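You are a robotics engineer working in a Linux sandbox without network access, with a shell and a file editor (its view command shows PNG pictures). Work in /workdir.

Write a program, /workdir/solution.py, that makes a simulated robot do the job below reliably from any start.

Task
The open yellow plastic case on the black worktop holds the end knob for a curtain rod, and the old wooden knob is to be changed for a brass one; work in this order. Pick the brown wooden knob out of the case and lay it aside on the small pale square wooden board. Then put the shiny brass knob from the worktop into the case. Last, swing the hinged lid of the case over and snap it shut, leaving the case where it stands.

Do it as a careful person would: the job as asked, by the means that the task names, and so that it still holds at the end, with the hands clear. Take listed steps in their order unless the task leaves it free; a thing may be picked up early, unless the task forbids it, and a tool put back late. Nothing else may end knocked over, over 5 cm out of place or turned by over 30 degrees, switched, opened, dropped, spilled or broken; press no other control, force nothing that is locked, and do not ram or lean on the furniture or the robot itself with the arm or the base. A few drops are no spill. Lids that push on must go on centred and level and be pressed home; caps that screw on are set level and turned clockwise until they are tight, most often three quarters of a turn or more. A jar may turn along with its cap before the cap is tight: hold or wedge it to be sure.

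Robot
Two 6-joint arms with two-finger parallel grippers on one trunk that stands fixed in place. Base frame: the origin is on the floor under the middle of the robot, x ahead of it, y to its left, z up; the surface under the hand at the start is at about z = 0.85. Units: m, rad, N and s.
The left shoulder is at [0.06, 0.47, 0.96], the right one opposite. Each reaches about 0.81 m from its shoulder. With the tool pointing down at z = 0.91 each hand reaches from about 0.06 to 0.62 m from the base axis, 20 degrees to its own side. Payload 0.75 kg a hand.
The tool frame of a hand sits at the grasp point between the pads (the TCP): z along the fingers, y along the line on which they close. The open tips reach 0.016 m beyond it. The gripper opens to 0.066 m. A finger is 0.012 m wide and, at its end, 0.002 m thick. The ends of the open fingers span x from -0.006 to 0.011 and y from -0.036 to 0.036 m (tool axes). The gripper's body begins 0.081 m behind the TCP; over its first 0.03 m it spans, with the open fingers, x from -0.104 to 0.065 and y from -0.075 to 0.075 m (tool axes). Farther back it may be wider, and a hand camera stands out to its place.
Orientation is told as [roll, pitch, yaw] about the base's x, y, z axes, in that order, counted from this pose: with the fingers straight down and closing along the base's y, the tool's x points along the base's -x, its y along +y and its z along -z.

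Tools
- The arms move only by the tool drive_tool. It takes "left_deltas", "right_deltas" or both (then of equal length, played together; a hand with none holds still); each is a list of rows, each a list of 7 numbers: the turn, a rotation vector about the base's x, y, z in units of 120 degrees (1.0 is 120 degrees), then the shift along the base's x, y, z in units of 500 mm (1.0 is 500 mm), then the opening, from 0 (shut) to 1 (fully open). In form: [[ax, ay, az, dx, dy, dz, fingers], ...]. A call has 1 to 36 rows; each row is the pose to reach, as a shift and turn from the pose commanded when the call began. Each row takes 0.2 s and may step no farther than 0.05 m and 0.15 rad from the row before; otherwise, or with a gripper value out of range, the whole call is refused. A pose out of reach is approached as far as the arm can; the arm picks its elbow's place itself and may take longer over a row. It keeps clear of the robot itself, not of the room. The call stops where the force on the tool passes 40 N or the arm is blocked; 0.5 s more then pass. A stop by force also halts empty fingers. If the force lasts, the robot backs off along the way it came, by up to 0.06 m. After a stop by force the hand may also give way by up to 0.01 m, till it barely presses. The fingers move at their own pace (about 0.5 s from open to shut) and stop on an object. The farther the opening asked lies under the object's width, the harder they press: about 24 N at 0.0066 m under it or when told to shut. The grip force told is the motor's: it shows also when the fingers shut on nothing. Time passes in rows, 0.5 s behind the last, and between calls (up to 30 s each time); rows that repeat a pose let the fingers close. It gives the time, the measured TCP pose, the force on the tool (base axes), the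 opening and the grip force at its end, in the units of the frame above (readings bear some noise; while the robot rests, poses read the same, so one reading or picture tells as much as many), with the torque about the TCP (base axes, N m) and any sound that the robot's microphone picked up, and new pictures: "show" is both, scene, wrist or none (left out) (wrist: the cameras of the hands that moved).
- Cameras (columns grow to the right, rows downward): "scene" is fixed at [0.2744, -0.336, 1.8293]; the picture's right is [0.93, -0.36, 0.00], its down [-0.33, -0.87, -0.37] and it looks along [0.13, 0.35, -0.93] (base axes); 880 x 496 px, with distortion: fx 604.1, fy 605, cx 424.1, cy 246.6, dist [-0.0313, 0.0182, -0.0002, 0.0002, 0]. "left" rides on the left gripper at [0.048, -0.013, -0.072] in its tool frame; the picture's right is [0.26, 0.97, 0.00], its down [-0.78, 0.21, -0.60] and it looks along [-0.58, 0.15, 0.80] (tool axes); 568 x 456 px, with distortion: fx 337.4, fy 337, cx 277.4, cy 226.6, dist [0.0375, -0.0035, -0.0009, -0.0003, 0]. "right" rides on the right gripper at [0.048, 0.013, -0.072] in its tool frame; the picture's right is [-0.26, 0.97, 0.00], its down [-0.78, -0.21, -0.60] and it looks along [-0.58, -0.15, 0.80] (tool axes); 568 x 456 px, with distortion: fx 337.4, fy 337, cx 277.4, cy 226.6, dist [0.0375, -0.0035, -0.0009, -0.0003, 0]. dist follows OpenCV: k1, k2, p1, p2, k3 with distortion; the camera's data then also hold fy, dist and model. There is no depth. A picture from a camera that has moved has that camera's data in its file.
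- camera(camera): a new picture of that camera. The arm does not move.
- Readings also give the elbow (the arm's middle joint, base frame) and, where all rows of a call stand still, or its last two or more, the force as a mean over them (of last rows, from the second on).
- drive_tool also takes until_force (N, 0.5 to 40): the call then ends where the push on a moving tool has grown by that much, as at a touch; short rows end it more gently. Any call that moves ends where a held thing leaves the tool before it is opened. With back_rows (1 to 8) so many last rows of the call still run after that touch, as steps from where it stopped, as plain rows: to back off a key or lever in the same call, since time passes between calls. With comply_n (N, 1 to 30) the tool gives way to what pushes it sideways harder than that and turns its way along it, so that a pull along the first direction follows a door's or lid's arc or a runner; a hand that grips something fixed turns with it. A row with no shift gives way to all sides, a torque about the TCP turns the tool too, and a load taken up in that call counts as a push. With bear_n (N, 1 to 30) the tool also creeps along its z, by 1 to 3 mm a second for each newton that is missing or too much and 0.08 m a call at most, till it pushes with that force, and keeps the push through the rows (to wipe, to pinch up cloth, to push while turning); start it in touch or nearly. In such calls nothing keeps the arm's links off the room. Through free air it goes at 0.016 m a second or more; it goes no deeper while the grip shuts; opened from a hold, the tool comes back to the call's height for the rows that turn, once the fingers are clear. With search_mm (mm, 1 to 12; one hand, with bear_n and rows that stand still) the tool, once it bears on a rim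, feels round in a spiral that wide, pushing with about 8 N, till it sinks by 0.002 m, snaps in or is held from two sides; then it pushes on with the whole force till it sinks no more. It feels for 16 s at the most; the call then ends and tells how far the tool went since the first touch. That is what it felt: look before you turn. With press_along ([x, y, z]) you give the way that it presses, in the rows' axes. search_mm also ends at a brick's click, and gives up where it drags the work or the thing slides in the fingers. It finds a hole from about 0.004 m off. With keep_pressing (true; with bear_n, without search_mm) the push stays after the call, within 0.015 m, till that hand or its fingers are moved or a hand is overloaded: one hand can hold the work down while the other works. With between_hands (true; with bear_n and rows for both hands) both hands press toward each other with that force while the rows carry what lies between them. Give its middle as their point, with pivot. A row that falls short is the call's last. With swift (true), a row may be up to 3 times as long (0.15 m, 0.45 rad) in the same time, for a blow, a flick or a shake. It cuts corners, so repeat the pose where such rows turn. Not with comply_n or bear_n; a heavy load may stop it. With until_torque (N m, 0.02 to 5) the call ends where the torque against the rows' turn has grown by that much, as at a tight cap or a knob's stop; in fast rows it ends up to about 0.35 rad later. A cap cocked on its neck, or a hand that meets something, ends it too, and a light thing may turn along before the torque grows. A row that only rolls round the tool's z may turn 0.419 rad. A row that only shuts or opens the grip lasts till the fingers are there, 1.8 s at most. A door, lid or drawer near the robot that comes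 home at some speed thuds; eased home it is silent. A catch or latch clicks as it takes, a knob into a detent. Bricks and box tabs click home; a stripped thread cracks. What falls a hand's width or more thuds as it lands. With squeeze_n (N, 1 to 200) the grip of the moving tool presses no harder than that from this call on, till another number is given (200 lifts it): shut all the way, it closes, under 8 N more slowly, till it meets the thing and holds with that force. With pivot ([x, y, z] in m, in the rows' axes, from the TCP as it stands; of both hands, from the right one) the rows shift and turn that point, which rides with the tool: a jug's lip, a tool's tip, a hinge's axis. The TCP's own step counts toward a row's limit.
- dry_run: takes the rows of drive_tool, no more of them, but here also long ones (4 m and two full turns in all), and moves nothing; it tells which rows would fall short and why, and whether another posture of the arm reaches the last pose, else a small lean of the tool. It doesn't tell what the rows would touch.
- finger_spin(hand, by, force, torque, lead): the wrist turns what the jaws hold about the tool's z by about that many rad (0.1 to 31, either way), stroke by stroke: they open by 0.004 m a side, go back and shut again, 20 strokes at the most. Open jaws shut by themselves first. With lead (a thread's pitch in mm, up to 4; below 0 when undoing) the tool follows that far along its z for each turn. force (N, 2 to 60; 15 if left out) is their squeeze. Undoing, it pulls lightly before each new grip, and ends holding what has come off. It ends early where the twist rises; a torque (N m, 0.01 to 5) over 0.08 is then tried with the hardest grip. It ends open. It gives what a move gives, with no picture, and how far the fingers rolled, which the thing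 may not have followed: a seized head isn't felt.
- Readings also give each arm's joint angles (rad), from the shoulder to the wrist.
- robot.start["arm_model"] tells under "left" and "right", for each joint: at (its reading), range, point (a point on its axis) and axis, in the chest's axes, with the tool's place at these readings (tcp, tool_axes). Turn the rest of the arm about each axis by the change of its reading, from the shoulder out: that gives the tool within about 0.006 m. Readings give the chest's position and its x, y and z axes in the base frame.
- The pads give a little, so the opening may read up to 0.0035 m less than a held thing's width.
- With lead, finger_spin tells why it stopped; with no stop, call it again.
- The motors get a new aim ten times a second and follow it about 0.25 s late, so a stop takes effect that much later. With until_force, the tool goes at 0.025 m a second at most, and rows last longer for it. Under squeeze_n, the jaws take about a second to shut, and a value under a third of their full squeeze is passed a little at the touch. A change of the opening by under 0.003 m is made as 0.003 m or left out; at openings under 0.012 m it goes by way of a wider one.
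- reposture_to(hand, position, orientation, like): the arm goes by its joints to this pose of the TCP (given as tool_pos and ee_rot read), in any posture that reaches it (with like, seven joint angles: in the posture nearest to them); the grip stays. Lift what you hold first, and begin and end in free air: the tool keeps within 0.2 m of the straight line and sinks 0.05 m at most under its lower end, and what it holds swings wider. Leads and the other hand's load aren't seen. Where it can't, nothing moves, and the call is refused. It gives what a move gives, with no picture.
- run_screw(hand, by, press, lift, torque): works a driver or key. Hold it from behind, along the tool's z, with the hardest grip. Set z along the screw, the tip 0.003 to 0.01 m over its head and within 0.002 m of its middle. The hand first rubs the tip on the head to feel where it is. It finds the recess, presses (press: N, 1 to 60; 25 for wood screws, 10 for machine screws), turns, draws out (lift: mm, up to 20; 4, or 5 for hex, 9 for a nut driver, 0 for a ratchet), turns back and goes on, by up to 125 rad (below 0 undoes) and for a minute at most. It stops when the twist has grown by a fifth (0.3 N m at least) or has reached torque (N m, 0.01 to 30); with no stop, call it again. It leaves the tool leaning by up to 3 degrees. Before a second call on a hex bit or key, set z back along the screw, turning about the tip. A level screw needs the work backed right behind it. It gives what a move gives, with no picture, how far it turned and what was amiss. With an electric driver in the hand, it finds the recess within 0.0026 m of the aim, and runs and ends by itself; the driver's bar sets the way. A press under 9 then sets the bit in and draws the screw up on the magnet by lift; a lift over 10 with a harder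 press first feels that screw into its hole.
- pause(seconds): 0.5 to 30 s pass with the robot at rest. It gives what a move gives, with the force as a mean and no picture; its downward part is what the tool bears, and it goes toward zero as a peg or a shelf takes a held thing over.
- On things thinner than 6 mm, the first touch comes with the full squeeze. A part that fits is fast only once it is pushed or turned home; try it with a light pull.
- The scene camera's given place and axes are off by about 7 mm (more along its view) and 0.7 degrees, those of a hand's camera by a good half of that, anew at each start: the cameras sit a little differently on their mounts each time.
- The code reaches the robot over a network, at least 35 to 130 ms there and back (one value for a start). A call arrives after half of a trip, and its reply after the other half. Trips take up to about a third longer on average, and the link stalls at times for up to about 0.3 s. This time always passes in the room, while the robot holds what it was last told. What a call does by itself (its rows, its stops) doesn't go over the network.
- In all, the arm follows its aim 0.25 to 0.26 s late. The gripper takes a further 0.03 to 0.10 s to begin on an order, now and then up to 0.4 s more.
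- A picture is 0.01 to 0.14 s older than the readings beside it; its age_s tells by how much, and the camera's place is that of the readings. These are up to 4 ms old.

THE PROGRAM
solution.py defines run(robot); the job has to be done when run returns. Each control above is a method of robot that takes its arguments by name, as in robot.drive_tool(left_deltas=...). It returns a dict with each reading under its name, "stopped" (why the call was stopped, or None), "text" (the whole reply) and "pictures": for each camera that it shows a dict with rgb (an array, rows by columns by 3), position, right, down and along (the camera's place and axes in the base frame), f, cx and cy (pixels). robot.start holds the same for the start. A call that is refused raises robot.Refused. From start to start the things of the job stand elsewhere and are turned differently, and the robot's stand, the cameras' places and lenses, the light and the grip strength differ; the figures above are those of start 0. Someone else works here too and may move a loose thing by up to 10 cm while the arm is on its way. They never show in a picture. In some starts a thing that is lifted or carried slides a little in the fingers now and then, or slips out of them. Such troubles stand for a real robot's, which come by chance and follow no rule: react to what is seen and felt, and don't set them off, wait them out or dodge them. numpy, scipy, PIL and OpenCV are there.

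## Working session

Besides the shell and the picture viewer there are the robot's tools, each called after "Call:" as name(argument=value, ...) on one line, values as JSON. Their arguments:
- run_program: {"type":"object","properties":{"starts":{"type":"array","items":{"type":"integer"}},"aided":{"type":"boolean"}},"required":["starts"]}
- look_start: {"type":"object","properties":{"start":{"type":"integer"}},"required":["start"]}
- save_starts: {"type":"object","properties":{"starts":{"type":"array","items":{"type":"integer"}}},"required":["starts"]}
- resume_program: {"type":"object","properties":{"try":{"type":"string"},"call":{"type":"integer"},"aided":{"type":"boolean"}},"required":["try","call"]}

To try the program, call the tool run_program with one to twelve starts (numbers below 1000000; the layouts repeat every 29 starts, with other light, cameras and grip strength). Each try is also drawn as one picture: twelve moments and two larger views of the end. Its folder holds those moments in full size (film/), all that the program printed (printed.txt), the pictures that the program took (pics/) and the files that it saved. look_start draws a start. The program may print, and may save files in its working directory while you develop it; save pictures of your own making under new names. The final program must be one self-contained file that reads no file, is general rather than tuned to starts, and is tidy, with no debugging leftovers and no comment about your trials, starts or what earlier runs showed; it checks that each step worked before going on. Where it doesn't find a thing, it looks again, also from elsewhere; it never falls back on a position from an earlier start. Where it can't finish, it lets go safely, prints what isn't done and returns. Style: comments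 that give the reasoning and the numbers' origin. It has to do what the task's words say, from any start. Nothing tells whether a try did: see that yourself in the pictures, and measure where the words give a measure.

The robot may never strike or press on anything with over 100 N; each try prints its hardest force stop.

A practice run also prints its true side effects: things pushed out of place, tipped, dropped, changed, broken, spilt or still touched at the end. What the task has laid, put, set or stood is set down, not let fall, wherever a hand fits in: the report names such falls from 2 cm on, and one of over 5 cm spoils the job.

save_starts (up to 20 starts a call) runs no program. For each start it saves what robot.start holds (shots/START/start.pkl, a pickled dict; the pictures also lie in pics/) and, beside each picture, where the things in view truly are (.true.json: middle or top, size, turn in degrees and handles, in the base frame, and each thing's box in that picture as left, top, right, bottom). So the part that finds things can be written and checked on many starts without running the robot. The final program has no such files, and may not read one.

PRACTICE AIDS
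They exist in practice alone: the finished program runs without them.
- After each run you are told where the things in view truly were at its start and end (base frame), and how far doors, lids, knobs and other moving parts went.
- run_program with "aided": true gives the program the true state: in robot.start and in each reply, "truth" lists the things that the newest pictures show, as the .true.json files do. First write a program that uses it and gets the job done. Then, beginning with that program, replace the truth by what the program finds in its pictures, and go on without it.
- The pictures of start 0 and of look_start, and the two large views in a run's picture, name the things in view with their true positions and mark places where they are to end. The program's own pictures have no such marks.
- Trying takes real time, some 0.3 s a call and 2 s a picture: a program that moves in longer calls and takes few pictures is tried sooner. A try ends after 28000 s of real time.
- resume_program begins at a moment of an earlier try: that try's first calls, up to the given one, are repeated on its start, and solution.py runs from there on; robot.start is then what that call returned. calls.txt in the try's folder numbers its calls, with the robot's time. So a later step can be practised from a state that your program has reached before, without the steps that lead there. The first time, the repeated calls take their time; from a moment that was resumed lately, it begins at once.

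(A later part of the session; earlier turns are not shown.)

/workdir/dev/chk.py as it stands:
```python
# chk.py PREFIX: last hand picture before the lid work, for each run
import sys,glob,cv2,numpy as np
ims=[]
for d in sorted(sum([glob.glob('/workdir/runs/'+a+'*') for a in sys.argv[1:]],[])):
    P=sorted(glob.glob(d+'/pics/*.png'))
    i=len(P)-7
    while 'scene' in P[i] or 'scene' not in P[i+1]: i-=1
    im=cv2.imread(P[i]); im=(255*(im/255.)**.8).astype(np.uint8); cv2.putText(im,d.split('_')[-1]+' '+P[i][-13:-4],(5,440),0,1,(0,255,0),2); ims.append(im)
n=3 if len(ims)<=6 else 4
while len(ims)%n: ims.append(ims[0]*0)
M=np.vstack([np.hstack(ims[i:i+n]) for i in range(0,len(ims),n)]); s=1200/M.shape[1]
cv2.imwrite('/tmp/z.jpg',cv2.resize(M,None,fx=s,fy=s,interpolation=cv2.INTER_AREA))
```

Call:
run_program(starts=[581,582,584,586,588,589,593,595,597,604,605,608])

```text
start 581: the program ran to its end; ended at 150 s after 93 calls; force stops 0; side effects: none; picture: runs/025_start581/film.png
truly, at the start (base frame, m): cabinet knob middle [0.5, 0.0, 0.868], turned -90.0 degrees; ash test square middle [0.436, -0.235, 0.856], turned 93.0 degrees; cabinet knob middle [0.442, 0.235, 0.864], turned -36.0 degrees; lunch box middle [0.5, 0.0, 0.871], turned 0.0 degrees; lunch box lid middle [0.5, 0.112, 0.96], turned to 105.0 degrees (shut 0.0, open 105.0); timber moisture meter switch middle [0.546, 0.245, 0.885], turned to -0.0 degrees (shut 0.0, open 50.0); rail with started screws first screw middle [0.505, -0.38, 0.905], slid to 0.0 (shut 0.0, open 0.022); timber moisture meter middle [0.576, 0.245, 0.863], turned 0.0 degrees
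truly, at the end (base frame, m): cabinet knob middle [0.438, -0.233, 0.876], turned -85.0 degrees; ash test square middle [0.436, -0.235, 0.856], turned 93.0 degrees; lunch box middle [0.503, 0.004, 0.872], turned 0.0 degrees; lunch box lid middle [0.503, 0.001, 0.917], turned to -0.0 degrees (shut 0.0, open 105.0); rail with started screws second screw middle [0.505, -0.44, 0.905], slid to 0.0 (shut 0.0, open 0.022); rail with started screws third screw middle [0.505, -0.5, 0.905], slid to 0.0 (shut 0.0, open 0.022); rail with started screws first screw middle [0.505, -0.38, 0.905], slid to 0.0 (shut 0.0, open 0.022); rail with started screws middle [0.505, -0.44, 0.87], turned -90.0 degrees; dusty laminate panel middle [0.35, -0.72, 0.859], turned -90.0 degrees; cordless tool battery pack middle [0.539, 0.404, 0.887], turned -90.0 degrees; driver pack release button middle [0.529, 0.348, 0.887], slid to -0.0 (shut 0.0, open 0.004); laser distance meter measure button middle [0.555, 0.54, 0.881], slid to -0.0 (shut 0.0, open 0.005); laser distance meter middle [0.57, 0.54, 0.863], turned 0.0 degrees
truly, parts that move: lunch box lid turns from 0 (shut) to 105 (open) degrees: 105 at the start, -0 to 105 on the way, -0 at the end; timber moisture meter switch turns from 0 (shut) to 50 (open) degrees: -0 at the start, -0 to -0 on the way, -0 at the end; rail with started screws first screw slides from 0 (shut) to 22 (open) mm: 0 at the start, 0 to 0 on the way, 0 at the end; driver pack release button slides from 0 (shut) to 4 (open) mm: -0 at the start, -0 to -0 on the way, -0 at the end; laser distance meter measure button slides from 0 (shut) to 5 (open) mm: -0 at the start, -0 to -0 on the way, -0 at the end; rail with started screws third screw slides from 0 (shut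) to 22 (open) mm: 0 at the start, 0 to 0 on the way, 0 at the end; rail with started screws second screw slides from 0 (shut) to 22 (open) mm: 0 at the start, 0 to 0 on the way, 0 at the end; worktop second top drawer slides from 0 (shut) to 367 (open) mm: 0 at the start, 0 to 0 on the way, 0 at the end
Done: wooden knob on the board, brass knob in the case, lid snapped shut.

start 582: the program ran to its end; ended at 131 s after 81 calls; force stops 0; side effects: none; picture: runs/025_start582/film.png
truly, at the start (base frame, m): cabinet knob middle [0.5, 0.0, 0.868], turned -90.0 degrees; ash test square middle [0.321, -0.255, 0.856], turned 15.0 degrees; cabinet knob middle [0.331, 0.069, 0.864], turned 34.0 degrees; lunch box middle [0.5, 0.0, 0.871], turned 0.0 degrees; lunch box lid middle [0.5, 0.112, 0.96], turned to 105.0 degrees (shut 0.0, open 105.0); rail with started screws first screw middle [0.505, -0.38, 0.905], slid to 0.0 (shut 0.0, open 0.022); rail with started screws second screw middle [0.505, -0.44, 0.905], slid to 0.0 (shut 0.0, open 0.022); timber moisture meter switch middle [0.546, 0.245, 0.885], turned to -0.0 degrees (shut 0.0, open 50.0); rail with started screws middle [0.505, -0.44, 0.87], turned -90.0 degrees; timber moisture meter middle [0.576, 0.245, 0.863], turned 0.0 degrees; driver pack release button middle [0.529, 0.348, 0.887], slid to -0.0 (shut 0.0, open 0.004)
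truly, at the end (base frame, m): cabinet knob middle [0.324, -0.26, 0.876], turned -84.0 degrees; ash test square middle [0.321, -0.255, 0.856], turned 15.0 degrees; lunch box middle [0.5, 0.0, 0.872], turned 0.0 degrees; lunch box lid middle [0.5, -0.003, 0.917], turned to -0.0 degrees (shut 0.0, open 105.0); rail with started screws second screw middle [0.505, -0.44, 0.905], slid to 0.0 (shut 0.0, open 0.022); rail with started screws third screw middle [0.505, -0.5, 0.905], slid to 0.0 (shut 0.0, open 0.022); rail with started screws first screw middle [0.505, -0.38, 0.905], slid to 0.0 (shut 0.0, open 0.022); rail with started screws middle [0.505, -0.44, 0.87], turned -90.0 degrees; dusty laminate panel middle [0.35, -0.72, 0.859], turned -90.0 degrees; cordless tool battery pack middle [0.539, 0.404, 0.887], turned -90.0 degrees; driver pack release button middle [0.529, 0.348, 0.887], slid to -0.0 (shut 0.0, open 0.004); laser distance meter measure button middle [0.555, 0.54, 0.881], slid to -0.0 (shut 0.0, open 0.005); laser distance meter middle [0.57, 0.54, 0.863], turned 0.0 degrees
truly, parts that move: lunch box lid turns from 0 (shut) to 105 (open) degrees: 105 at the start, -0 to 105 on the way, -0 at the end; rail with started screws first screw slides from 0 (shut) to 22 (open) mm: 0 at the start, 0 to 0 on the way, 0 at the end; rail with started screws second screw slides from 0 (shut) to 22 (open) mm: 0 at the start, 0 to 0 on the way, 0 at the end; timber moisture meter switch turns from 0 (shut) to 50 (open) degrees: -0 at the start, -0 to -0 on the way, -0 at the end; driver pack release button slides from 0 (shut) to 4 (open) mm: -0 at the start, -0 to -0 on the way, -0 at the end; laser distance meter measure button slides from 0 (shut) to 5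 (open) mm: -0 at the start, -0 to -0 on the way, -0 at the end; cordless screwdriver trigger slides from 0 (shut) to 7 (open) mm: -0 at the start, -0 to -0 on the way, -0 at the end; worktop first top drawer slides from 0 (shut) to 367 (open) mm: 0 at the start, 0 to 0 on the way, 0 at the end
Done: wooden knob on the board, brass knob in the case, lid snapped shut.

start 584: the program ran to its end; ended at 128 s after 75 calls; force stops 0; side effects: none; picture: runs/025_start584/film.png
truly, at the start (base frame, m): cabinet knob middle [0.5, 0.0, 0.868], turned -90.0 degrees; ash test square middle [0.478, -0.196, 0.856], turned -58.0 degrees; cabinet knob middle [0.281, 0.161, 0.864], turned 106.0 degrees; lunch box middle [0.5, 0.0, 0.871], turned 0.0 degrees; lunch box lid middle [0.5, 0.112, 0.96], turned to 105.0 degrees (shut 0.0, open 105.0); timber moisture meter switch middle [0.546, 0.245, 0.885], turned to -0.0 degrees (shut 0.0, open 50.0); rail with started screws first screw middle [0.505, -0.38, 0.905], slid to 0.0 (shut 0.0, open 0.022); timber moisture meter middle [0.576, 0.245, 0.863], turned 0.0 degrees; driver pack release button middle [0.529, 0.348, 0.887], slid to -0.0 (shut 0.0, open 0.004)
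truly, at the end (base frame, m): cabinet knob middle [0.477, -0.193, 0.876], turned -99.0 degrees; ash test square middle [0.478, -0.196, 0.856], turned -58.0 degrees; lunch box middle [0.5, 0.001, 0.872], turned 0.0 degrees; lunch box lid middle [0.5, -0.001, 0.917], turned to -0.0 degrees (shut 0.0, open 105.0); rail with started screws third screw middle [0.505, -0.5, 0.905], slid to 0.0 (shut 0.0, open 0.022); rail with started screws second screw middle [0.505, -0.44, 0.905], slid to 0.0 (shut 0.0, open 0.022); rail with started screws first screw middle [0.505, -0.38, 0.905], slid to 0.0 (shut 0.0, open 0.022); rail with started screws middle [0.505, -0.44, 0.87], turned -90.0 degrees; dusty laminate panel middle [0.35, -0.72, 0.859], turned -90.0 degrees; cordless tool battery pack middle [0.539, 0.404, 0.887], turned -90.0 degrees; driver pack release button middle [0.529, 0.348, 0.887], slid to -0.0 (shut 0.0, open 0.004); laser distance meter measure button middle [0.555, 0.54, 0.881], slid to -0.0 (shut 0.0, open 0.005); laser distance meter middle [0.57, 0.54, 0.863], turned 0.0 degrees
truly, parts that move: lunch box lid turns from 0 (shut) to 105 (open) degrees: 105 at the start, -0 to 105 on the way, -0 at the end; timber moisture meter switch turns from 0 (shut) to 50 (open) degrees: -0 at the start, -0 to -0 on the way, -0 at the end; rail with started screws first screw slides from 0 (shut) to 22 (open) mm: 0 at the start, 0 to 0 on the way, 0 at the end; driver pack release button slides from 0 (shut) to 4 (open) mm: -0 at the start, -0 to -0 on the way, -0 at the end; laser distance meter measure button slides from 0 (shut) to 5 (open) mm: -0 at the start, -0 to -0 on the way, -0 at the end; rail with started screws second screw slides from 0 (shut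) to 22 (open) mm: 0 at the start, 0 to 0 on the way, 0 at the end; cordless screwdriver trigger slides from 0 (shut) to 7 (open) mm: -0 at the start, -0 to -0 on the way, -0 at the end; worktop first top drawer slides from 0 (shut) to 367 (open) mm: 0 at the start, 0 to 0 on the way, 0 at the end
Done: wooden knob on the board, brass knob in the case, lid snapped shut.

start 586: the program ran to its end; ended at 148 s after 84 calls; force stops 0; side effects: none; picture: runs/025_start586/film.png
truly, at the start (base frame, m): cabinet knob middle [0.5, 0.05, 0.868], turned -90.0 degrees; ash test square middle [0.464, -0.154, 0.856], turned -96.0 degrees; cabinet knob middle [0.379, 0.325, 0.864], turned -114.0 degrees; lunch box middle [0.5, 0.05, 0.871], turned 0.0 degrees; lunch box lid middle [0.5, 0.162, 0.96], turned to 105.0 degrees (shut 0.0, open 105.0); timber moisture meter switch middle [0.546, 0.295, 0.885], turned to -0.0 degrees (shut 0.0, open 50.0); timber moisture meter middle [0.576, 0.295, 0.863], turned 0.0 degrees; driver pack release button middle [0.529, 0.398, 0.887], slid to -0.0 (shut 0.0, open 0.004); rail with started screws first screw middle [0.505, -0.33, 0.905], slid to 0.0 (shut 0.0, open 0.022); cordless tool battery pack middle [0.539, 0.454, 0.887], turned -90.0 degrees
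truly, at the end (base frame, m): cabinet knob middle [0.466, -0.16, 0.876], turned -128.0 degrees; ash test square middle [0.465, -0.154, 0.856], turned -96.0 degrees; lunch box middle [0.501, 0.049, 0.872], turned 0.0 degrees; lunch box lid middle [0.501, 0.046, 0.917], turned to -0.0 degrees (shut 0.0, open 105.0); rail with started screws third screw middle [0.505, -0.45, 0.905], slid to 0.0 (shut 0.0, open 0.022); rail with started screws second screw middle [0.505, -0.39, 0.905], slid to 0.0 (shut 0.0, open 0.022); dusty laminate panel middle [0.35, -0.67, 0.859], turned -90.0 degrees; rail with started screws first screw middle [0.505, -0.33, 0.905], slid to 0.0 (shut 0.0, open 0.022); rail with started screws middle [0.505, -0.39, 0.87], turned -90.0 degrees; driver pack release button middle [0.529, 0.398, 0.887], slid to -0.0 (shut 0.0, open 0.004); cordless tool battery pack middle [0.539, 0.454, 0.887], turned -90.0 degrees; laser distance meter measure button middle [0.555, 0.59, 0.881], slid to -0.0 (shut 0.0, open 0.005); timber moisture meter switch middle [0.546, 0.295, 0.885], turned to -0.0 degrees (shut 0.0, open 50.0); laser distance meter middle [0.57, 0.59, 0.863], turned 0.0 degrees
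truly, parts that move: lunch box lid turns from 0 (shut) to 105 (open) degrees: 105 at the start, -0 to 105 on the way, -0 at the end; timber moisture meter switch turns from 0 (shut) to 50 (open) degrees: -0 at the start, -0 to -0 on the way, -0 at the end; driver pack release button slides from 0 (shut) to 4 (open) mm: -0 at the start, -0 to -0 on the way, -0 at the end; rail with started screws first screw slides from 0 (shut) to 22 (open) mm: 0 at the start, 0 to 0 on the way, 0 at the end; laser distance meter measure button slides from 0 (shut) to 5 (open) mm: -0 at the start, -0 to -0 on the way, -0 at the end; rail with started screws third screw slides from 0 (shut) to 22 (open) mm: 0 at the start, 0 to 0 on the way, 0 at the end; rail with started screws second screw slides from 0 (shut) to 22 (open) mm: 0 at the start, 0 to 0 on the way, 0 at the end; cordless screwdriver trigger slides from 0 (shut) to 7 (open) mm: -0 at the start, -0 to -0 on the way, -0 at the end
Done: wooden knob on the board, brass knob in the case, lid snapped shut.

start 588: the program ran to its end; ended at 204 s after 114 calls; force stops 0; side effects: none; picture: runs/025_start588/film.png
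truly, at the start (base frame, m): cabinet knob middle [0.55, 0.05, 0.868], turned -90.0 degrees; ash test square middle [0.381, -0.245, 0.856], turned -163.0 degrees; cabinet knob middle [0.509, 0.355, 0.864], turned 67.0 degrees; lunch box middle [0.55, 0.05, 0.871], turned 0.0 degrees; lunch box lid middle [0.55, 0.162, 0.96], turned to 105.0 degrees (shut 0.0, open 105.0); timber moisture meter switch middle [0.596, 0.295, 0.885], turned to -0.0 degrees (shut 0.0, open 50.0); driver pack release button middle [0.579, 0.398, 0.887], slid to -0.0 (shut 0.0, open 0.004); timber moisture meter middle [0.626, 0.295, 0.863], turned 0.0 degrees; rail with started screws first screw middle [0.555, -0.33, 0.905], slid to 0.0 (shut 0.0, open 0.022)
truly, at the end (base frame, m): cabinet knob middle [0.381, -0.243, 0.876], turned -80.0 degrees; ash test square middle [0.381, -0.245, 0.856], turned -162.0 degrees; lunch box middle [0.552, 0.048, 0.872], turned 1.0 degrees; lunch box lid middle [0.552, 0.045, 0.917], turned to -0.0 degrees (shut 0.0, open 105.0); dusty laminate panel middle [0.4, -0.67, 0.859], turned -90.0 degrees; rail with started screws third screw middle [0.555, -0.45, 0.905], slid to 0.0 (shut 0.0, open 0.022); rail with started screws second screw middle [0.555, -0.39, 0.905], slid to 0.0 (shut 0.0, open 0.022); rail with started screws first screw middle [0.555, -0.33, 0.905], slid to 0.0 (shut 0.0, open 0.022); rail with started screws middle [0.555, -0.39, 0.87], turned -90.0 degrees; driver pack release button middle [0.579, 0.398, 0.887], slid to -0.0 (shut 0.0, open 0.004); cordless tool battery pack middle [0.589, 0.454, 0.887], turned -90.0 degrees
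truly, parts that move: lunch box lid turns from 0 (shut) to 105 (open) degrees: 105 at the start, -0 to 105 on the way, -0 at the end; timber moisture meter switch turns from 0 (shut) to 50 (open) degrees: -0 at the start, -0 to -0 on the way, -0 at the end; driver pack release button slides from 0 (shut) to 4 (open) mm: -0 at the start, -0 to -0 on the way, -0 at the end; rail with started screws first screw slides from 0 (shut) to 22 (open) mm: 0 at the start, 0 to 0 on the way, 0 at the end; rail with started screws third screw slides from 0 (shut) to 22 (open) mm: 0 at the start, 0 to 0 on the way, 0 at the end; rail with started screws second screw slides from 0 (shut) to 22 (open) mm: 0 at the start, 0 to 0 on the way, 0 at the end; worktop first top drawer slides from 0 (shut) to 367 (open) mm: 0 at the start, 0 to 0 on the way, 0 at the end; worktop second top drawer slides from 0 (shut) to 367 (open) mm: 0 at the start, 0 to 0 on the way, 0 at the end
Done: wooden knob on the board, brass knob in the case, lid snapped shut.

start 589: the program ran to its end; ended at 183 s after 100 calls; force stops 0; side effects: none; picture: runs/025_start589/film.png
truly, at the start (base frame, m): cabinet knob middle [0.5, -0.1, 0.868], turned -90.0 degrees; ash test square middle [0.336, -0.341, 0.856], turned 34.0 degrees; cabinet knob middle [0.404, 0.158, 0.864], turned 41.0 degrees; lunch box middle [0.5, -0.1, 0.871], turned 0.0 degrees; lunch box lid middle [0.5, 0.012, 0.96], turned to 105.0 degrees (shut 0.0, open 105.0); laser distance meter measure button middle [0.555, 0.44, 0.881], slid to -0.0 (shut 0.0, open 0.005); laser distance meter middle [0.57, 0.44, 0.863], turned 0.0 degrees; cordless tool battery pack middle [0.539, 0.304, 0.887], turned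 -90.0 degrees; driver pack release button middle [0.529, 0.248, 0.887], slid to -0.0 (shut 0.0, open 0.004); cordless screwdriver middle [0.656, 0.241, 0.887], turned -90.0 degrees; cordless screwdriver trigger middle [0.66, 0.263, 0.887], slid to -0.0 (shut 0.0, open 0.007); rail with started screws first screw middle [0.505, -0.48, 0.905], slid to 0.0 (shut 0.0, open 0.022); timber moisture meter switch middle [0.546, 0.145, 0.885], turned to -0.0 degrees (shut 0.0, open 50.0); cordless screwdriver direction switch middle [0.72, 0.243, 0.923], turned to -0.0 degrees (shut 0.0, open 50.0)
truly, at the end (base frame, m): cabinet knob middle [0.334, -0.339, 0.876], turned -85.0 degrees; ash test square middle [0.336, -0.341, 0.856], turned 34.0 degrees; lunch box middle [0.501, -0.099, 0.872], turned 0.0 degrees; lunch box lid middle [0.501, -0.101, 0.917], turned to -0.0 degrees (shut 0.0, open 105.0); rail with started screws first screw middle [0.505, -0.48, 0.905], slid to 0.0 (shut 0.0, open 0.022); rail with started screws second screw middle [0.505, -0.54, 0.905], slid to 0.0 (shut 0.0, open 0.022); rail with started screws third screw middle [0.505, -0.6, 0.905], slid to 0.0 (shut 0.0, open 0.022); rail with started screws middle [0.505, -0.54, 0.87], turned -90.0 degrees; laser distance meter measure button middle [0.555, 0.44, 0.881], slid to -0.0 (shut 0.0, open 0.005); cordless tool battery pack middle [0.539, 0.304, 0.887], turned -90.0 degrees; laser distance meter middle [0.57, 0.44, 0.863], turned 0.0 degrees
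truly, parts that move: lunch box lid turns from 0 (shut) to 105 (open) degrees: 105 at the start, -0 to 105 on the way, -0 at the end; laser distance meter measure button slides from 0 (shut) to 5 (open) mm: -0 at the start, -0 to -0 on the way, -0 at the end; driver pack release button slides from 0 (shut) to 4 (open) mm: -0 at the start, -0 to -0 on the way, -0 at the end; cordless screwdriver trigger slides from 0 (shut) to 7 (open) mm: -0 at the start, -0 to -0 on the way, -0 at the end; rail with started screws first screw slides from 0 (shut) to 22 (open) mm: 0 at the start, 0 to 0 on the way, 0 at the end; timber moisture meter switch turns from 0 (shut) to 50 (open) degrees: -0 at the start, -0 to -0 on the way, -0 at the end; cordless screwdriver direction switch turns from 0 (shut) to 50 (open) degrees: -0 at the start, -0 to -0 on the way, -0 at the end; rail with started screws second screw slides from 0 (shut) to 22 (open) mm: 0 at the start, 0 to 0 on the way, 0 at the end
Done: wooden knob on the board, brass knob in the case, lid snapped shut.

start 593: the program ran to its end; ended at 134 s after 78 calls; force stops 0; side effects: none; picture: runs/025_start593/film.png
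truly, at the start (base frame, m): cabinet knob middle [0.5, 0.0, 0.868], turned -90.0 degrees; ash test square middle [0.448, -0.206, 0.856], turned -143.0 degrees; cabinet knob middle [0.469, 0.246, 0.864], turned 70.0 degrees; lunch box middle [0.5, 0.0, 0.871], turned 0.0 degrees; lunch box lid middle [0.5, 0.112, 0.96], turned to 105.0 degrees (shut 0.0, open 105.0); timber moisture meter switch middle [0.546, 0.245, 0.885], turned to -0.0 degrees (shut 0.0, open 50.0); rail with started screws first screw middle [0.505, -0.38, 0.905], slid to 0.0 (shut 0.0, open 0.022); timber moisture meter middle [0.576, 0.245, 0.863], turned 0.0 degrees; driver pack release button middle [0.529, 0.348, 0.887], slid to -0.0 (shut 0.0, open 0.004)
truly, at the end (base frame, m): cabinet knob middle [0.449, -0.205, 0.876], turned -73.0 degrees; ash test square middle [0.448, -0.206, 0.856], turned -143.0 degrees; lunch box middle [0.501, 0.002, 0.872], turned 0.0 degrees; lunch box lid middle [0.501, -0.001, 0.917], turned to -0.0 degrees (shut 0.0, open 105.0); rail with started screws second screw middle [0.505, -0.44, 0.905], slid to 0.0 (shut 0.0, open 0.022); rail with started screws third screw middle [0.505, -0.5, 0.905], slid to 0.0 (shut 0.0, open 0.022); rail with started screws first screw middle [0.505, -0.38, 0.905], slid to 0.0 (shut 0.0, open 0.022); rail with started screws middle [0.505, -0.44, 0.87], turned -90.0 degrees; cordless tool battery pack middle [0.539, 0.404, 0.887], turned -90.0 degrees; dusty laminate panel middle [0.35, -0.72, 0.859], turned -90.0 degrees; driver pack release button middle [0.529, 0.348, 0.887], slid to -0.0 (shut 0.0, open 0.004); laser distance meter measure button middle [0.555, 0.54, 0.881], slid to -0.0 (shut 0.0, open 0.005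); laser distance meter middle [0.57, 0.54, 0.863], turned 0.0 degrees
truly, parts that move: lunch box lid turns from 0 (shut) to 105 (open) degrees: 105 at the start, -0 to 105 on the way, -0 at the end; timber moisture meter switch turns from 0 (shut) to 50 (open) degrees: -0 at the start, -0 to -0 on the way, -0 at the end; rail with started screws first screw slides from 0 (shut) to 22 (open) mm: 0 at the start, 0 to 0 on the way, 0 at the end; driver pack release button slides from 0 (shut) to 4 (open) mm: -0 at the start, -0 to -0 on the way, -0 at the end; laser distance meter measure button slides from 0 (shut) to 5 (open) mm: -0 at the start, -0 to -0 on the way, -0 at the end; rail with started screws second screw slides from 0 (shut) to 22 (open) mm: 0 at the start, 0 to 0 on the way, 0 at the end; worktop second top drawer slides from 0 (shut) to 367 (open) mm: 0 at the start, 0 to 0 on the way, 0 at the end; cordless screwdriver trigger slides from 0 (shut) to 7 (open) mm: -0 at the start, -0 to -0 on the way, -0 at the end
Done: wooden knob on the board, brass knob in the case, lid snapped shut.

start 595: the program ran to its end; ended at 142 s after 83 calls; force stops 0; side effects: none; picture: runs/025_start595/film.png
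truly, at the start (base frame, m): cabinet knob middle [0.5, -0.05, 0.868], turned -90.0 degrees; ash test square middle [0.358, -0.286, 0.856], turned 67.0 degrees; cabinet knob middle [0.321, 0.094, 0.864], turned -133.0 degrees; lunch box middle [0.5, -0.05, 0.871], turned 0.0 degrees; lunch box lid middle [0.5, 0.062, 0.96], turned to 105.0 degrees (shut 0.0, open 105.0); timber moisture meter switch middle [0.546, 0.195, 0.885], turned to -0.0 degrees (shut 0.0, open 50.0); rail with started screws first screw middle [0.505, -0.43, 0.905], slid to 0.0 (shut 0.0, open 0.022); driver pack release button middle [0.529, 0.298, 0.887], slid to -0.0 (shut 0.0, open 0.004); timber moisture meter middle [0.576, 0.195, 0.863], turned 0.0 degrees; cordless tool battery pack middle [0.539, 0.354, 0.887], turned -90.0 degrees; rail with started screws second screw middle [0.505, -0.49, 0.905], slid to 0.0 (shut 0.0, open 0.022)
truly, at the end (base frame, m): cabinet knob middle [0.358, -0.286, 0.876], turned -87.0 degrees; ash test square middle [0.358, -0.286, 0.856], turned 67.0 degrees; lunch box middle [0.502, -0.048, 0.871], turned 0.0 degrees; lunch box lid middle [0.502, -0.051, 0.917], turned to -0.0 degrees (shut 0.0, open 105.0); rail with started screws second screw middle [0.505, -0.49, 0.905], slid to 0.0 (shut 0.0, open 0.022); rail with started screws first screw middle [0.505, -0.43, 0.905], slid to 0.0 (shut 0.0, open 0.022); rail with started screws third screw middle [0.505, -0.55, 0.905], slid to 0.0 (shut 0.0, open 0.022); rail with started screws middle [0.505, -0.49, 0.87], turned -90.0 degrees; cordless tool battery pack middle [0.539, 0.354, 0.887], turned -90.0 degrees; laser distance meter measure button middle [0.555, 0.49, 0.881], slid to -0.0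 (shut 0.0, open 0.005); driver pack release button middle [0.529, 0.298, 0.887], slid to -0.0 (shut 0.0, open 0.004); dusty laminate panel middle [0.35, -0.77, 0.859], turned -90.0 degrees; laser distance meter middle [0.57, 0.49, 0.863], turned 0.0 degrees
truly, parts that move: lunch box lid turns from 0 (shut) to 105 (open) degrees: 105 at the start, -0 to 105 on the way, -0 at the end; timber moisture meter switch turns from 0 (shut) to 50 (open) degrees: -0 at the start, -0 to -0 on the way, -0 at the end; rail with started screws first screw slides from 0 (shut) to 22 (open) mm: 0 at the start, 0 to 0 on the way, 0 at the end; driver pack release button slides from 0 (shut) to 4 (open) mm: -0 at the start, -0 to -0 on the way, -0 at the end; rail with started screws second screw slides from 0 (shut) to 22 (open) mm: 0 at the start, 0 to 0 on the way, 0 at the end; laser distance meter measure button slides from 0 (shut) to 5 (open) mm: -0 at the start, -0 to -0 on the way, -0 at the end; rail with started screws third screw slides from 0 (shut) to 22 (open) mm: 0 at the start, 0 to 0 on the way, 0 at the end; cordless screwdriver trigger slides from 0 (shut) to 7 (open) mm: -0 at the start, -0 to -0 on the way, -0 at the end
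Done: wooden knob on the board, brass knob in the case, lid snapped shut.

start 597: the program ran to its end; ended at 195 s after 104 calls; force stops 0; side effects: none; picture: runs/025_start597/film.png
truly, at the start (base frame, m): cabinet knob middle [0.5, -0.05, 0.868], turned -90.0 degrees; ash test square middle [0.317, -0.33, 0.856], turned 122.0 degrees; cabinet knob middle [0.421, 0.068, 0.864], turned -29.0 degrees; lunch box middle [0.5, -0.05, 0.871], turned 0.0 degrees; lunch box lid middle [0.5, 0.062, 0.96], turned to 105.0 degrees (shut 0.0, open 105.0); timber moisture meter switch middle [0.546, 0.195, 0.885], turned to -0.0 degrees (shut 0.0, open 50.0); driver pack release button middle [0.529, 0.298, 0.887], slid to -0.0 (shut 0.0, open 0.004); timber moisture meter middle [0.576, 0.195, 0.863], turned 0.0 degrees; cordless tool battery pack middle [0.539, 0.354, 0.887], turned -90.0 degrees
truly, at the end (base frame, m): cabinet knob middle [0.317, -0.328, 0.876], turned -85.0 degrees; ash test square middle [0.317, -0.33, 0.856], turned 122.0 degrees; lunch box middle [0.5, -0.05, 0.872], turned 0.0 degrees; lunch box lid middle [0.5, -0.053, 0.917], turned to -0.0 degrees (shut 0.0, open 105.0); rail with started screws second screw middle [0.505, -0.49, 0.905], slid to 0.0 (shut 0.0, open 0.022); rail with started screws first screw middle [0.505, -0.43, 0.905], slid to 0.0 (shut 0.0, open 0.022); rail with started screws third screw middle [0.505, -0.55, 0.905], slid to 0.0 (shut 0.0, open 0.022); rail with started screws middle [0.505, -0.49, 0.87], turned -90.0 degrees; cordless tool battery pack middle [0.539, 0.354, 0.887], turned -90.0 degrees; driver pack release button middle [0.529, 0.298, 0.887], slid to -0.0 (shut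 0.0, open 0.004); dusty laminate panel middle [0.35, -0.77, 0.859], turned -90.0 degrees; laser distance meter middle [0.57, 0.49, 0.863], turned 0.0 degrees
truly, parts that move: lunch box lid turns from 0 (shut) to 105 (open) degrees: 105 at the start, -0 to 105 on the way, -0 at the end; timber moisture meter switch turns from 0 (shut) to 50 (open) degrees: -0 at the start, -0 to -0 on the way, -0 at the end; driver pack release button slides from 0 (shut) to 4 (open) mm: -0 at the start, -0 to -0 on the way, -0 at the end; laser distance meter measure button slides from 0 (shut) to 5 (open) mm: -0 at the start, -0 to -0 on the way, -0 at the end; rail with started screws second screw slides from 0 (shut) to 22 (open) mm: 0 at the start, 0 to 0 on the way, 0 at the end; rail with started screws first screw slides from 0 (shut) to 22 (open) mm: 0 at the start, 0 to 0 on the way, 0 at the end; worktop second top drawer slides from 0 (shut) to 367 (open) mm: 0 at the start, 0 to 0 on the way, 0 at the end; cordless screwdriver trigger slides from 0 (shut) to 7 (open) mm: -0 at the start, -0 to -0 on the way, -0 at the end
Done: wooden knob on the board, brass knob in the case, lid snapped shut.

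start 604: the program ran to its end; ended at 141 s after 81 calls; force stops 0; side effects: none; picture: runs/025_start604/film.png
truly, at the start (base frame, m): cabinet knob middle [0.5, -0.05, 0.868], turned -90.0 degrees; ash test square middle [0.405, -0.246, 0.856], turned -163.0 degrees; cabinet knob middle [0.294, 0.182, 0.864], turned 41.0 degrees; lunch box middle [0.5, -0.05, 0.871], turned 0.0 degrees; lunch box lid middle [0.5, 0.062, 0.96], turned to 105.0 degrees (shut 0.0, open 105.0); timber moisture meter switch middle [0.546, 0.195, 0.885], turned to -0.0 degrees (shut 0.0, open 50.0); driver pack release button middle [0.529, 0.298, 0.887], slid to -0.0 (shut 0.0, open 0.004); timber moisture meter middle [0.576, 0.195, 0.863], turned 0.0 degrees; rail with started screws second screw middle [0.505, -0.49, 0.905], slid to 0.0 (shut 0.0, open 0.022); cordless tool battery pack middle [0.539, 0.354, 0.887], turned -90.0 degrees
truly, at the end (base frame, m): cabinet knob middle [0.406, -0.244, 0.876], turned -90.0 degrees; ash test square middle [0.405, -0.246, 0.856], turned -163.0 degrees; lunch box middle [0.501, -0.049, 0.871], turned 0.0 degrees; lunch box lid middle [0.501, -0.052, 0.917], turned to -0.0 degrees (shut 0.0, open 105.0); rail with started screws second screw middle [0.505, -0.49, 0.905], slid to 0.0 (shut 0.0, open 0.022); rail with started screws first screw middle [0.505, -0.43, 0.905], slid to 0.0 (shut 0.0, open 0.022); rail with started screws third screw middle [0.505, -0.55, 0.905], slid to 0.0 (shut 0.0, open 0.022); rail with started screws middle [0.505, -0.49, 0.87], turned -90.0 degrees; cordless tool battery pack middle [0.539, 0.354, 0.887], turned -90.0 degrees; driver pack release button middle [0.529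, 0.298, 0.887], slid to -0.0 (shut 0.0, open 0.004); dusty laminate panel middle [0.35, -0.77, 0.859], turned -90.0 degrees; laser distance meter middle [0.57, 0.49, 0.863], turned 0.0 degrees
truly, parts that move: lunch box lid turns from 0 (shut) to 105 (open) degrees: 105 at the start, -0 to 105 on the way, -0 at the end; timber moisture meter switch turns from 0 (shut) to 50 (open) degrees: -0 at the start, -0 to -0 on the way, -0 at the end; driver pack release button slides from 0 (shut) to 4 (open) mm: -0 at the start, -0 to -0 on the way, -0 at the end; rail with started screws second screw slides from 0 (shut) to 22 (open) mm: 0 at the start, 0 to 0 on the way, 0 at the end; cordless screwdriver trigger slides from 0 (shut) to 7 (open) mm: -0 at the start, -0 to -0 on the way, -0 at the end; cordless screwdriver direction switch turns from 0 (shut) to 50 (open) degrees: -0 at the start, -0 to -0 on the way, -0 at the end; worktop first top drawer slides from 0 (shut) to 367 (open) mm: 0 at the start, 0 to 0 on the way, 0 at the end; laser distance meter measure button slides from 0 (shut) to 5 (open) mm: -0 at the start, -0 to -0 on the way, -0 at the end
Done: wooden knob on the board, brass knob in the case, lid snapped shut.

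start 605: the program ran to its end; ended at 142 s after 86 calls; force stops 0; side effects: none; picture: runs/025_start605/film.png
truly, at the start (base frame, m): cabinet knob middle [0.5, 0.05, 0.868], turned -90.0 degrees; ash test square middle [0.308, -0.197, 0.856], turned 39.0 degrees; cabinet knob middle [0.313, 0.271, 0.864], turned -75.0 degrees; lunch box middle [0.5, 0.05, 0.871], turned 0.0 degrees; lunch box lid middle [0.5, 0.162, 0.96], turned to 105.0 degrees (shut 0.0, open 105.0); rail with started screws first screw middle [0.505, -0.33, 0.905], slid to 0.0 (shut 0.0, open 0.022); timber moisture meter switch middle [0.546, 0.295, 0.885], turned to -0.0 degrees (shut 0.0, open 50.0)
truly, at the end (base frame, m): cabinet knob middle [0.31, -0.195, 0.876], turned -126.0 degrees; ash test square middle [0.308, -0.197, 0.856], turned 39.0 degrees; lunch box middle [0.504, 0.046, 0.872], turned 1.0 degrees; lunch box lid middle [0.504, 0.044, 0.917], turned to -0.0 degrees (shut 0.0, open 105.0); rail with started screws third screw middle [0.505, -0.45, 0.905], slid to 0.0 (shut 0.0, open 0.022); rail with started screws second screw middle [0.505, -0.39, 0.905], slid to 0.0 (shut 0.0, open 0.022); dusty laminate panel middle [0.35, -0.67, 0.859], turned -90.0 degrees; rail with started screws first screw middle [0.505, -0.33, 0.905], slid to 0.0 (shut 0.0, open 0.022); rail with started screws middle [0.505, -0.39, 0.87], turned -90.0 degrees; driver pack release button middle [0.529, 0.398, 0.887], slid to -0.0 (shut 0.0, open 0.004); cordless tool battery pack middle [0.539, 0.454, 0.887], turned -90.0 degrees; laser distance meter measure button middle [0.555, 0.59, 0.881], slid to -0.0 (shut 0.0, open 0.005); timber moisture meter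 switch middle [0.546, 0.295, 0.885], turned to -0.0 degrees (shut 0.0, open 50.0); plywood backing board middle [0.6, -0.41, 0.859], turned -90.0 degrees; laser distance meter middle [0.57, 0.59, 0.863], turned 0.0 degrees
truly, parts that move: lunch box lid turns from 0 (shut) to 105 (open) degrees: 105 at the start, -0 to 105 on the way, -0 at the end; rail with started screws first screw slides from 0 (shut) to 22 (open) mm: 0 at the start, 0 to 0 on the way, 0 at the end; timber moisture meter switch turns from 0 (shut) to 50 (open) degrees: -0 at the start, -0 to -0 on the way, -0 at the end; driver pack release button slides from 0 (shut) to 4 (open) mm: -0 at the start, -0 to -0 on the way, -0 at the end; laser distance meter measure button slides from 0 (shut) to 5 (open) mm: -0 at the start, -0 to -0 on the way, -0 at the end; rail with started screws third screw slides from 0 (shut) to 22 (open) mm: 0 at the start, 0 to 0 on the way, 0 at the end; rail with started screws second screw slides from 0 (shut) to 22 (open) mm: 0 at the start, 0 to 0 on the way, 0 at the end; worktop second top drawer slides from 0 (shut) to 367 (open) mm: 0 at the start, 0 to 0 on the way, 0 at the end
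Done: wooden knob on the board, brass knob in the case, lid snapped shut.

start 608: the program ran to its end; ended at 198 s after 115 calls; force stops 0; side effects: none; picture: runs/025_start608/film.png
truly, at the start (base frame, m): cabinet knob middle [0.55, 0.05, 0.868], turned -90.0 degrees; ash test square middle [0.391, -0.21, 0.856], turned -78.0 degrees; cabinet knob middle [0.462, 0.154, 0.864], turned 107.0 degrees; lunch box middle [0.55, 0.05, 0.871], turned 0.0 degrees; lunch box lid middle [0.55, 0.162, 0.96], turned to 105.0 degrees (shut 0.0, open 105.0); timber moisture meter switch middle [0.596, 0.295, 0.885], turned to -0.0 degrees (shut 0.0, open 50.0); driver pack release button middle [0.579, 0.398, 0.887], slid to -0.0 (shut 0.0, open 0.004); timber moisture meter middle [0.626, 0.295, 0.863], turned 0.0 degrees; rail with started screws first screw middle [0.555, -0.33, 0.905], slid to 0.0 (shut 0.0, open 0.022)
truly, at the end (base frame, m): cabinet knob middle [0.386, -0.209, 0.876], turned -81.0 degrees; ash test square middle [0.392, -0.209, 0.856], turned -78.0 degrees; lunch box middle [0.55, 0.05, 0.872], turned 0.0 degrees; lunch box lid middle [0.55, 0.047, 0.917], turned to -0.0 degrees (shut 0.0, open 105.0); dusty laminate panel middle [0.4, -0.67, 0.859], turned -90.0 degrees; rail with started screws third screw middle [0.555, -0.45, 0.905], slid to 0.0 (shut 0.0, open 0.022); rail with started screws second screw middle [0.555, -0.39, 0.905], slid to 0.0 (shut 0.0, open 0.022); rail with started screws first screw middle [0.555, -0.33, 0.905], slid to 0.0 (shut 0.0, open 0.022); rail with started screws middle [0.555, -0.39, 0.87], turned -90.0 degrees; driver pack release button middle [0.579, 0.398, 0.887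], slid to -0.0 (shut 0.0, open 0.004); cordless tool battery pack middle [0.589, 0.454, 0.887], turned -90.0 degrees
truly, parts that move: lunch box lid turns from 0 (shut) to 105 (open) degrees: 105 at the start, -0 to 105 on the way, -0 at the end; timber moisture meter switch turns from 0 (shut) to 50 (open) degrees: -0 at the start, -0 to -0 on the way, -0 at the end; driver pack release button slides from 0 (shut) to 4 (open) mm: -0 at the start, -0 to -0 on the way, -0 at the end; rail with started screws first screw slides from 0 (shut) to 22 (open) mm: 0 at the start, 0 to 0 on the way, 0 at the end; rail with started screws third screw slides from 0 (shut) to 22 (open) mm: 0 at the start, 0 to 0 on the way, 0 at the end; rail with started screws second screw slides from 0 (shut) to 22 (open) mm: 0 at the start, 0 to 0 on the way, 0 at the end; worktop second top drawer slides from 0 (shut) to 367 (open) mm: 0 at the start, 0 to 0 on the way, 0 at the end; worktop first top drawer slides from 0 (shut) to 367 (open) mm: 0 at the start, 0 to 0 on the way, 0 at the end
Done: wooden knob on the board, brass knob in the case, lid snapped shut.
```

```bash
cd /workdir; python3 dev/chk.py 025; md5sum solution.py; cmp solution.py runs/025_start608/solution.py && echo same; cat runs/025_*/printed.txt | sort | uniq -c
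```

```text
c35d24974c77f764067665816f90d998  solution.py
same
     12 Done: wooden knob on the board, brass knob in the case, lid snapped shut.
```

View /tmp/z.jpg

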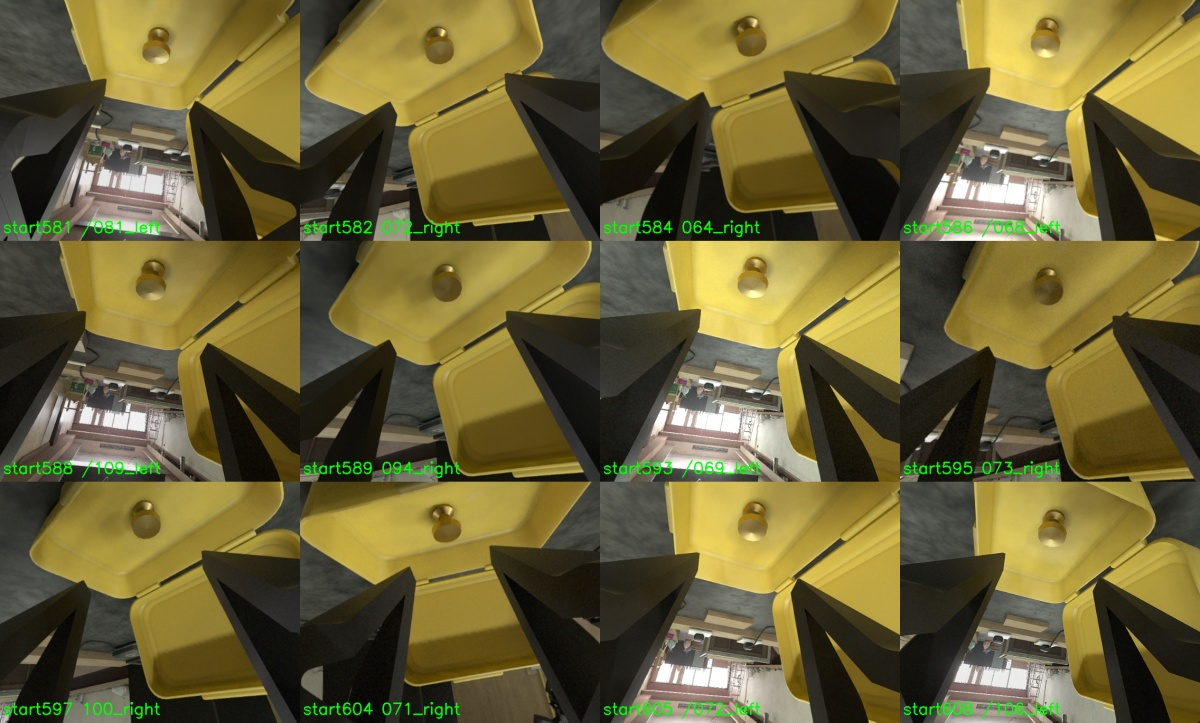

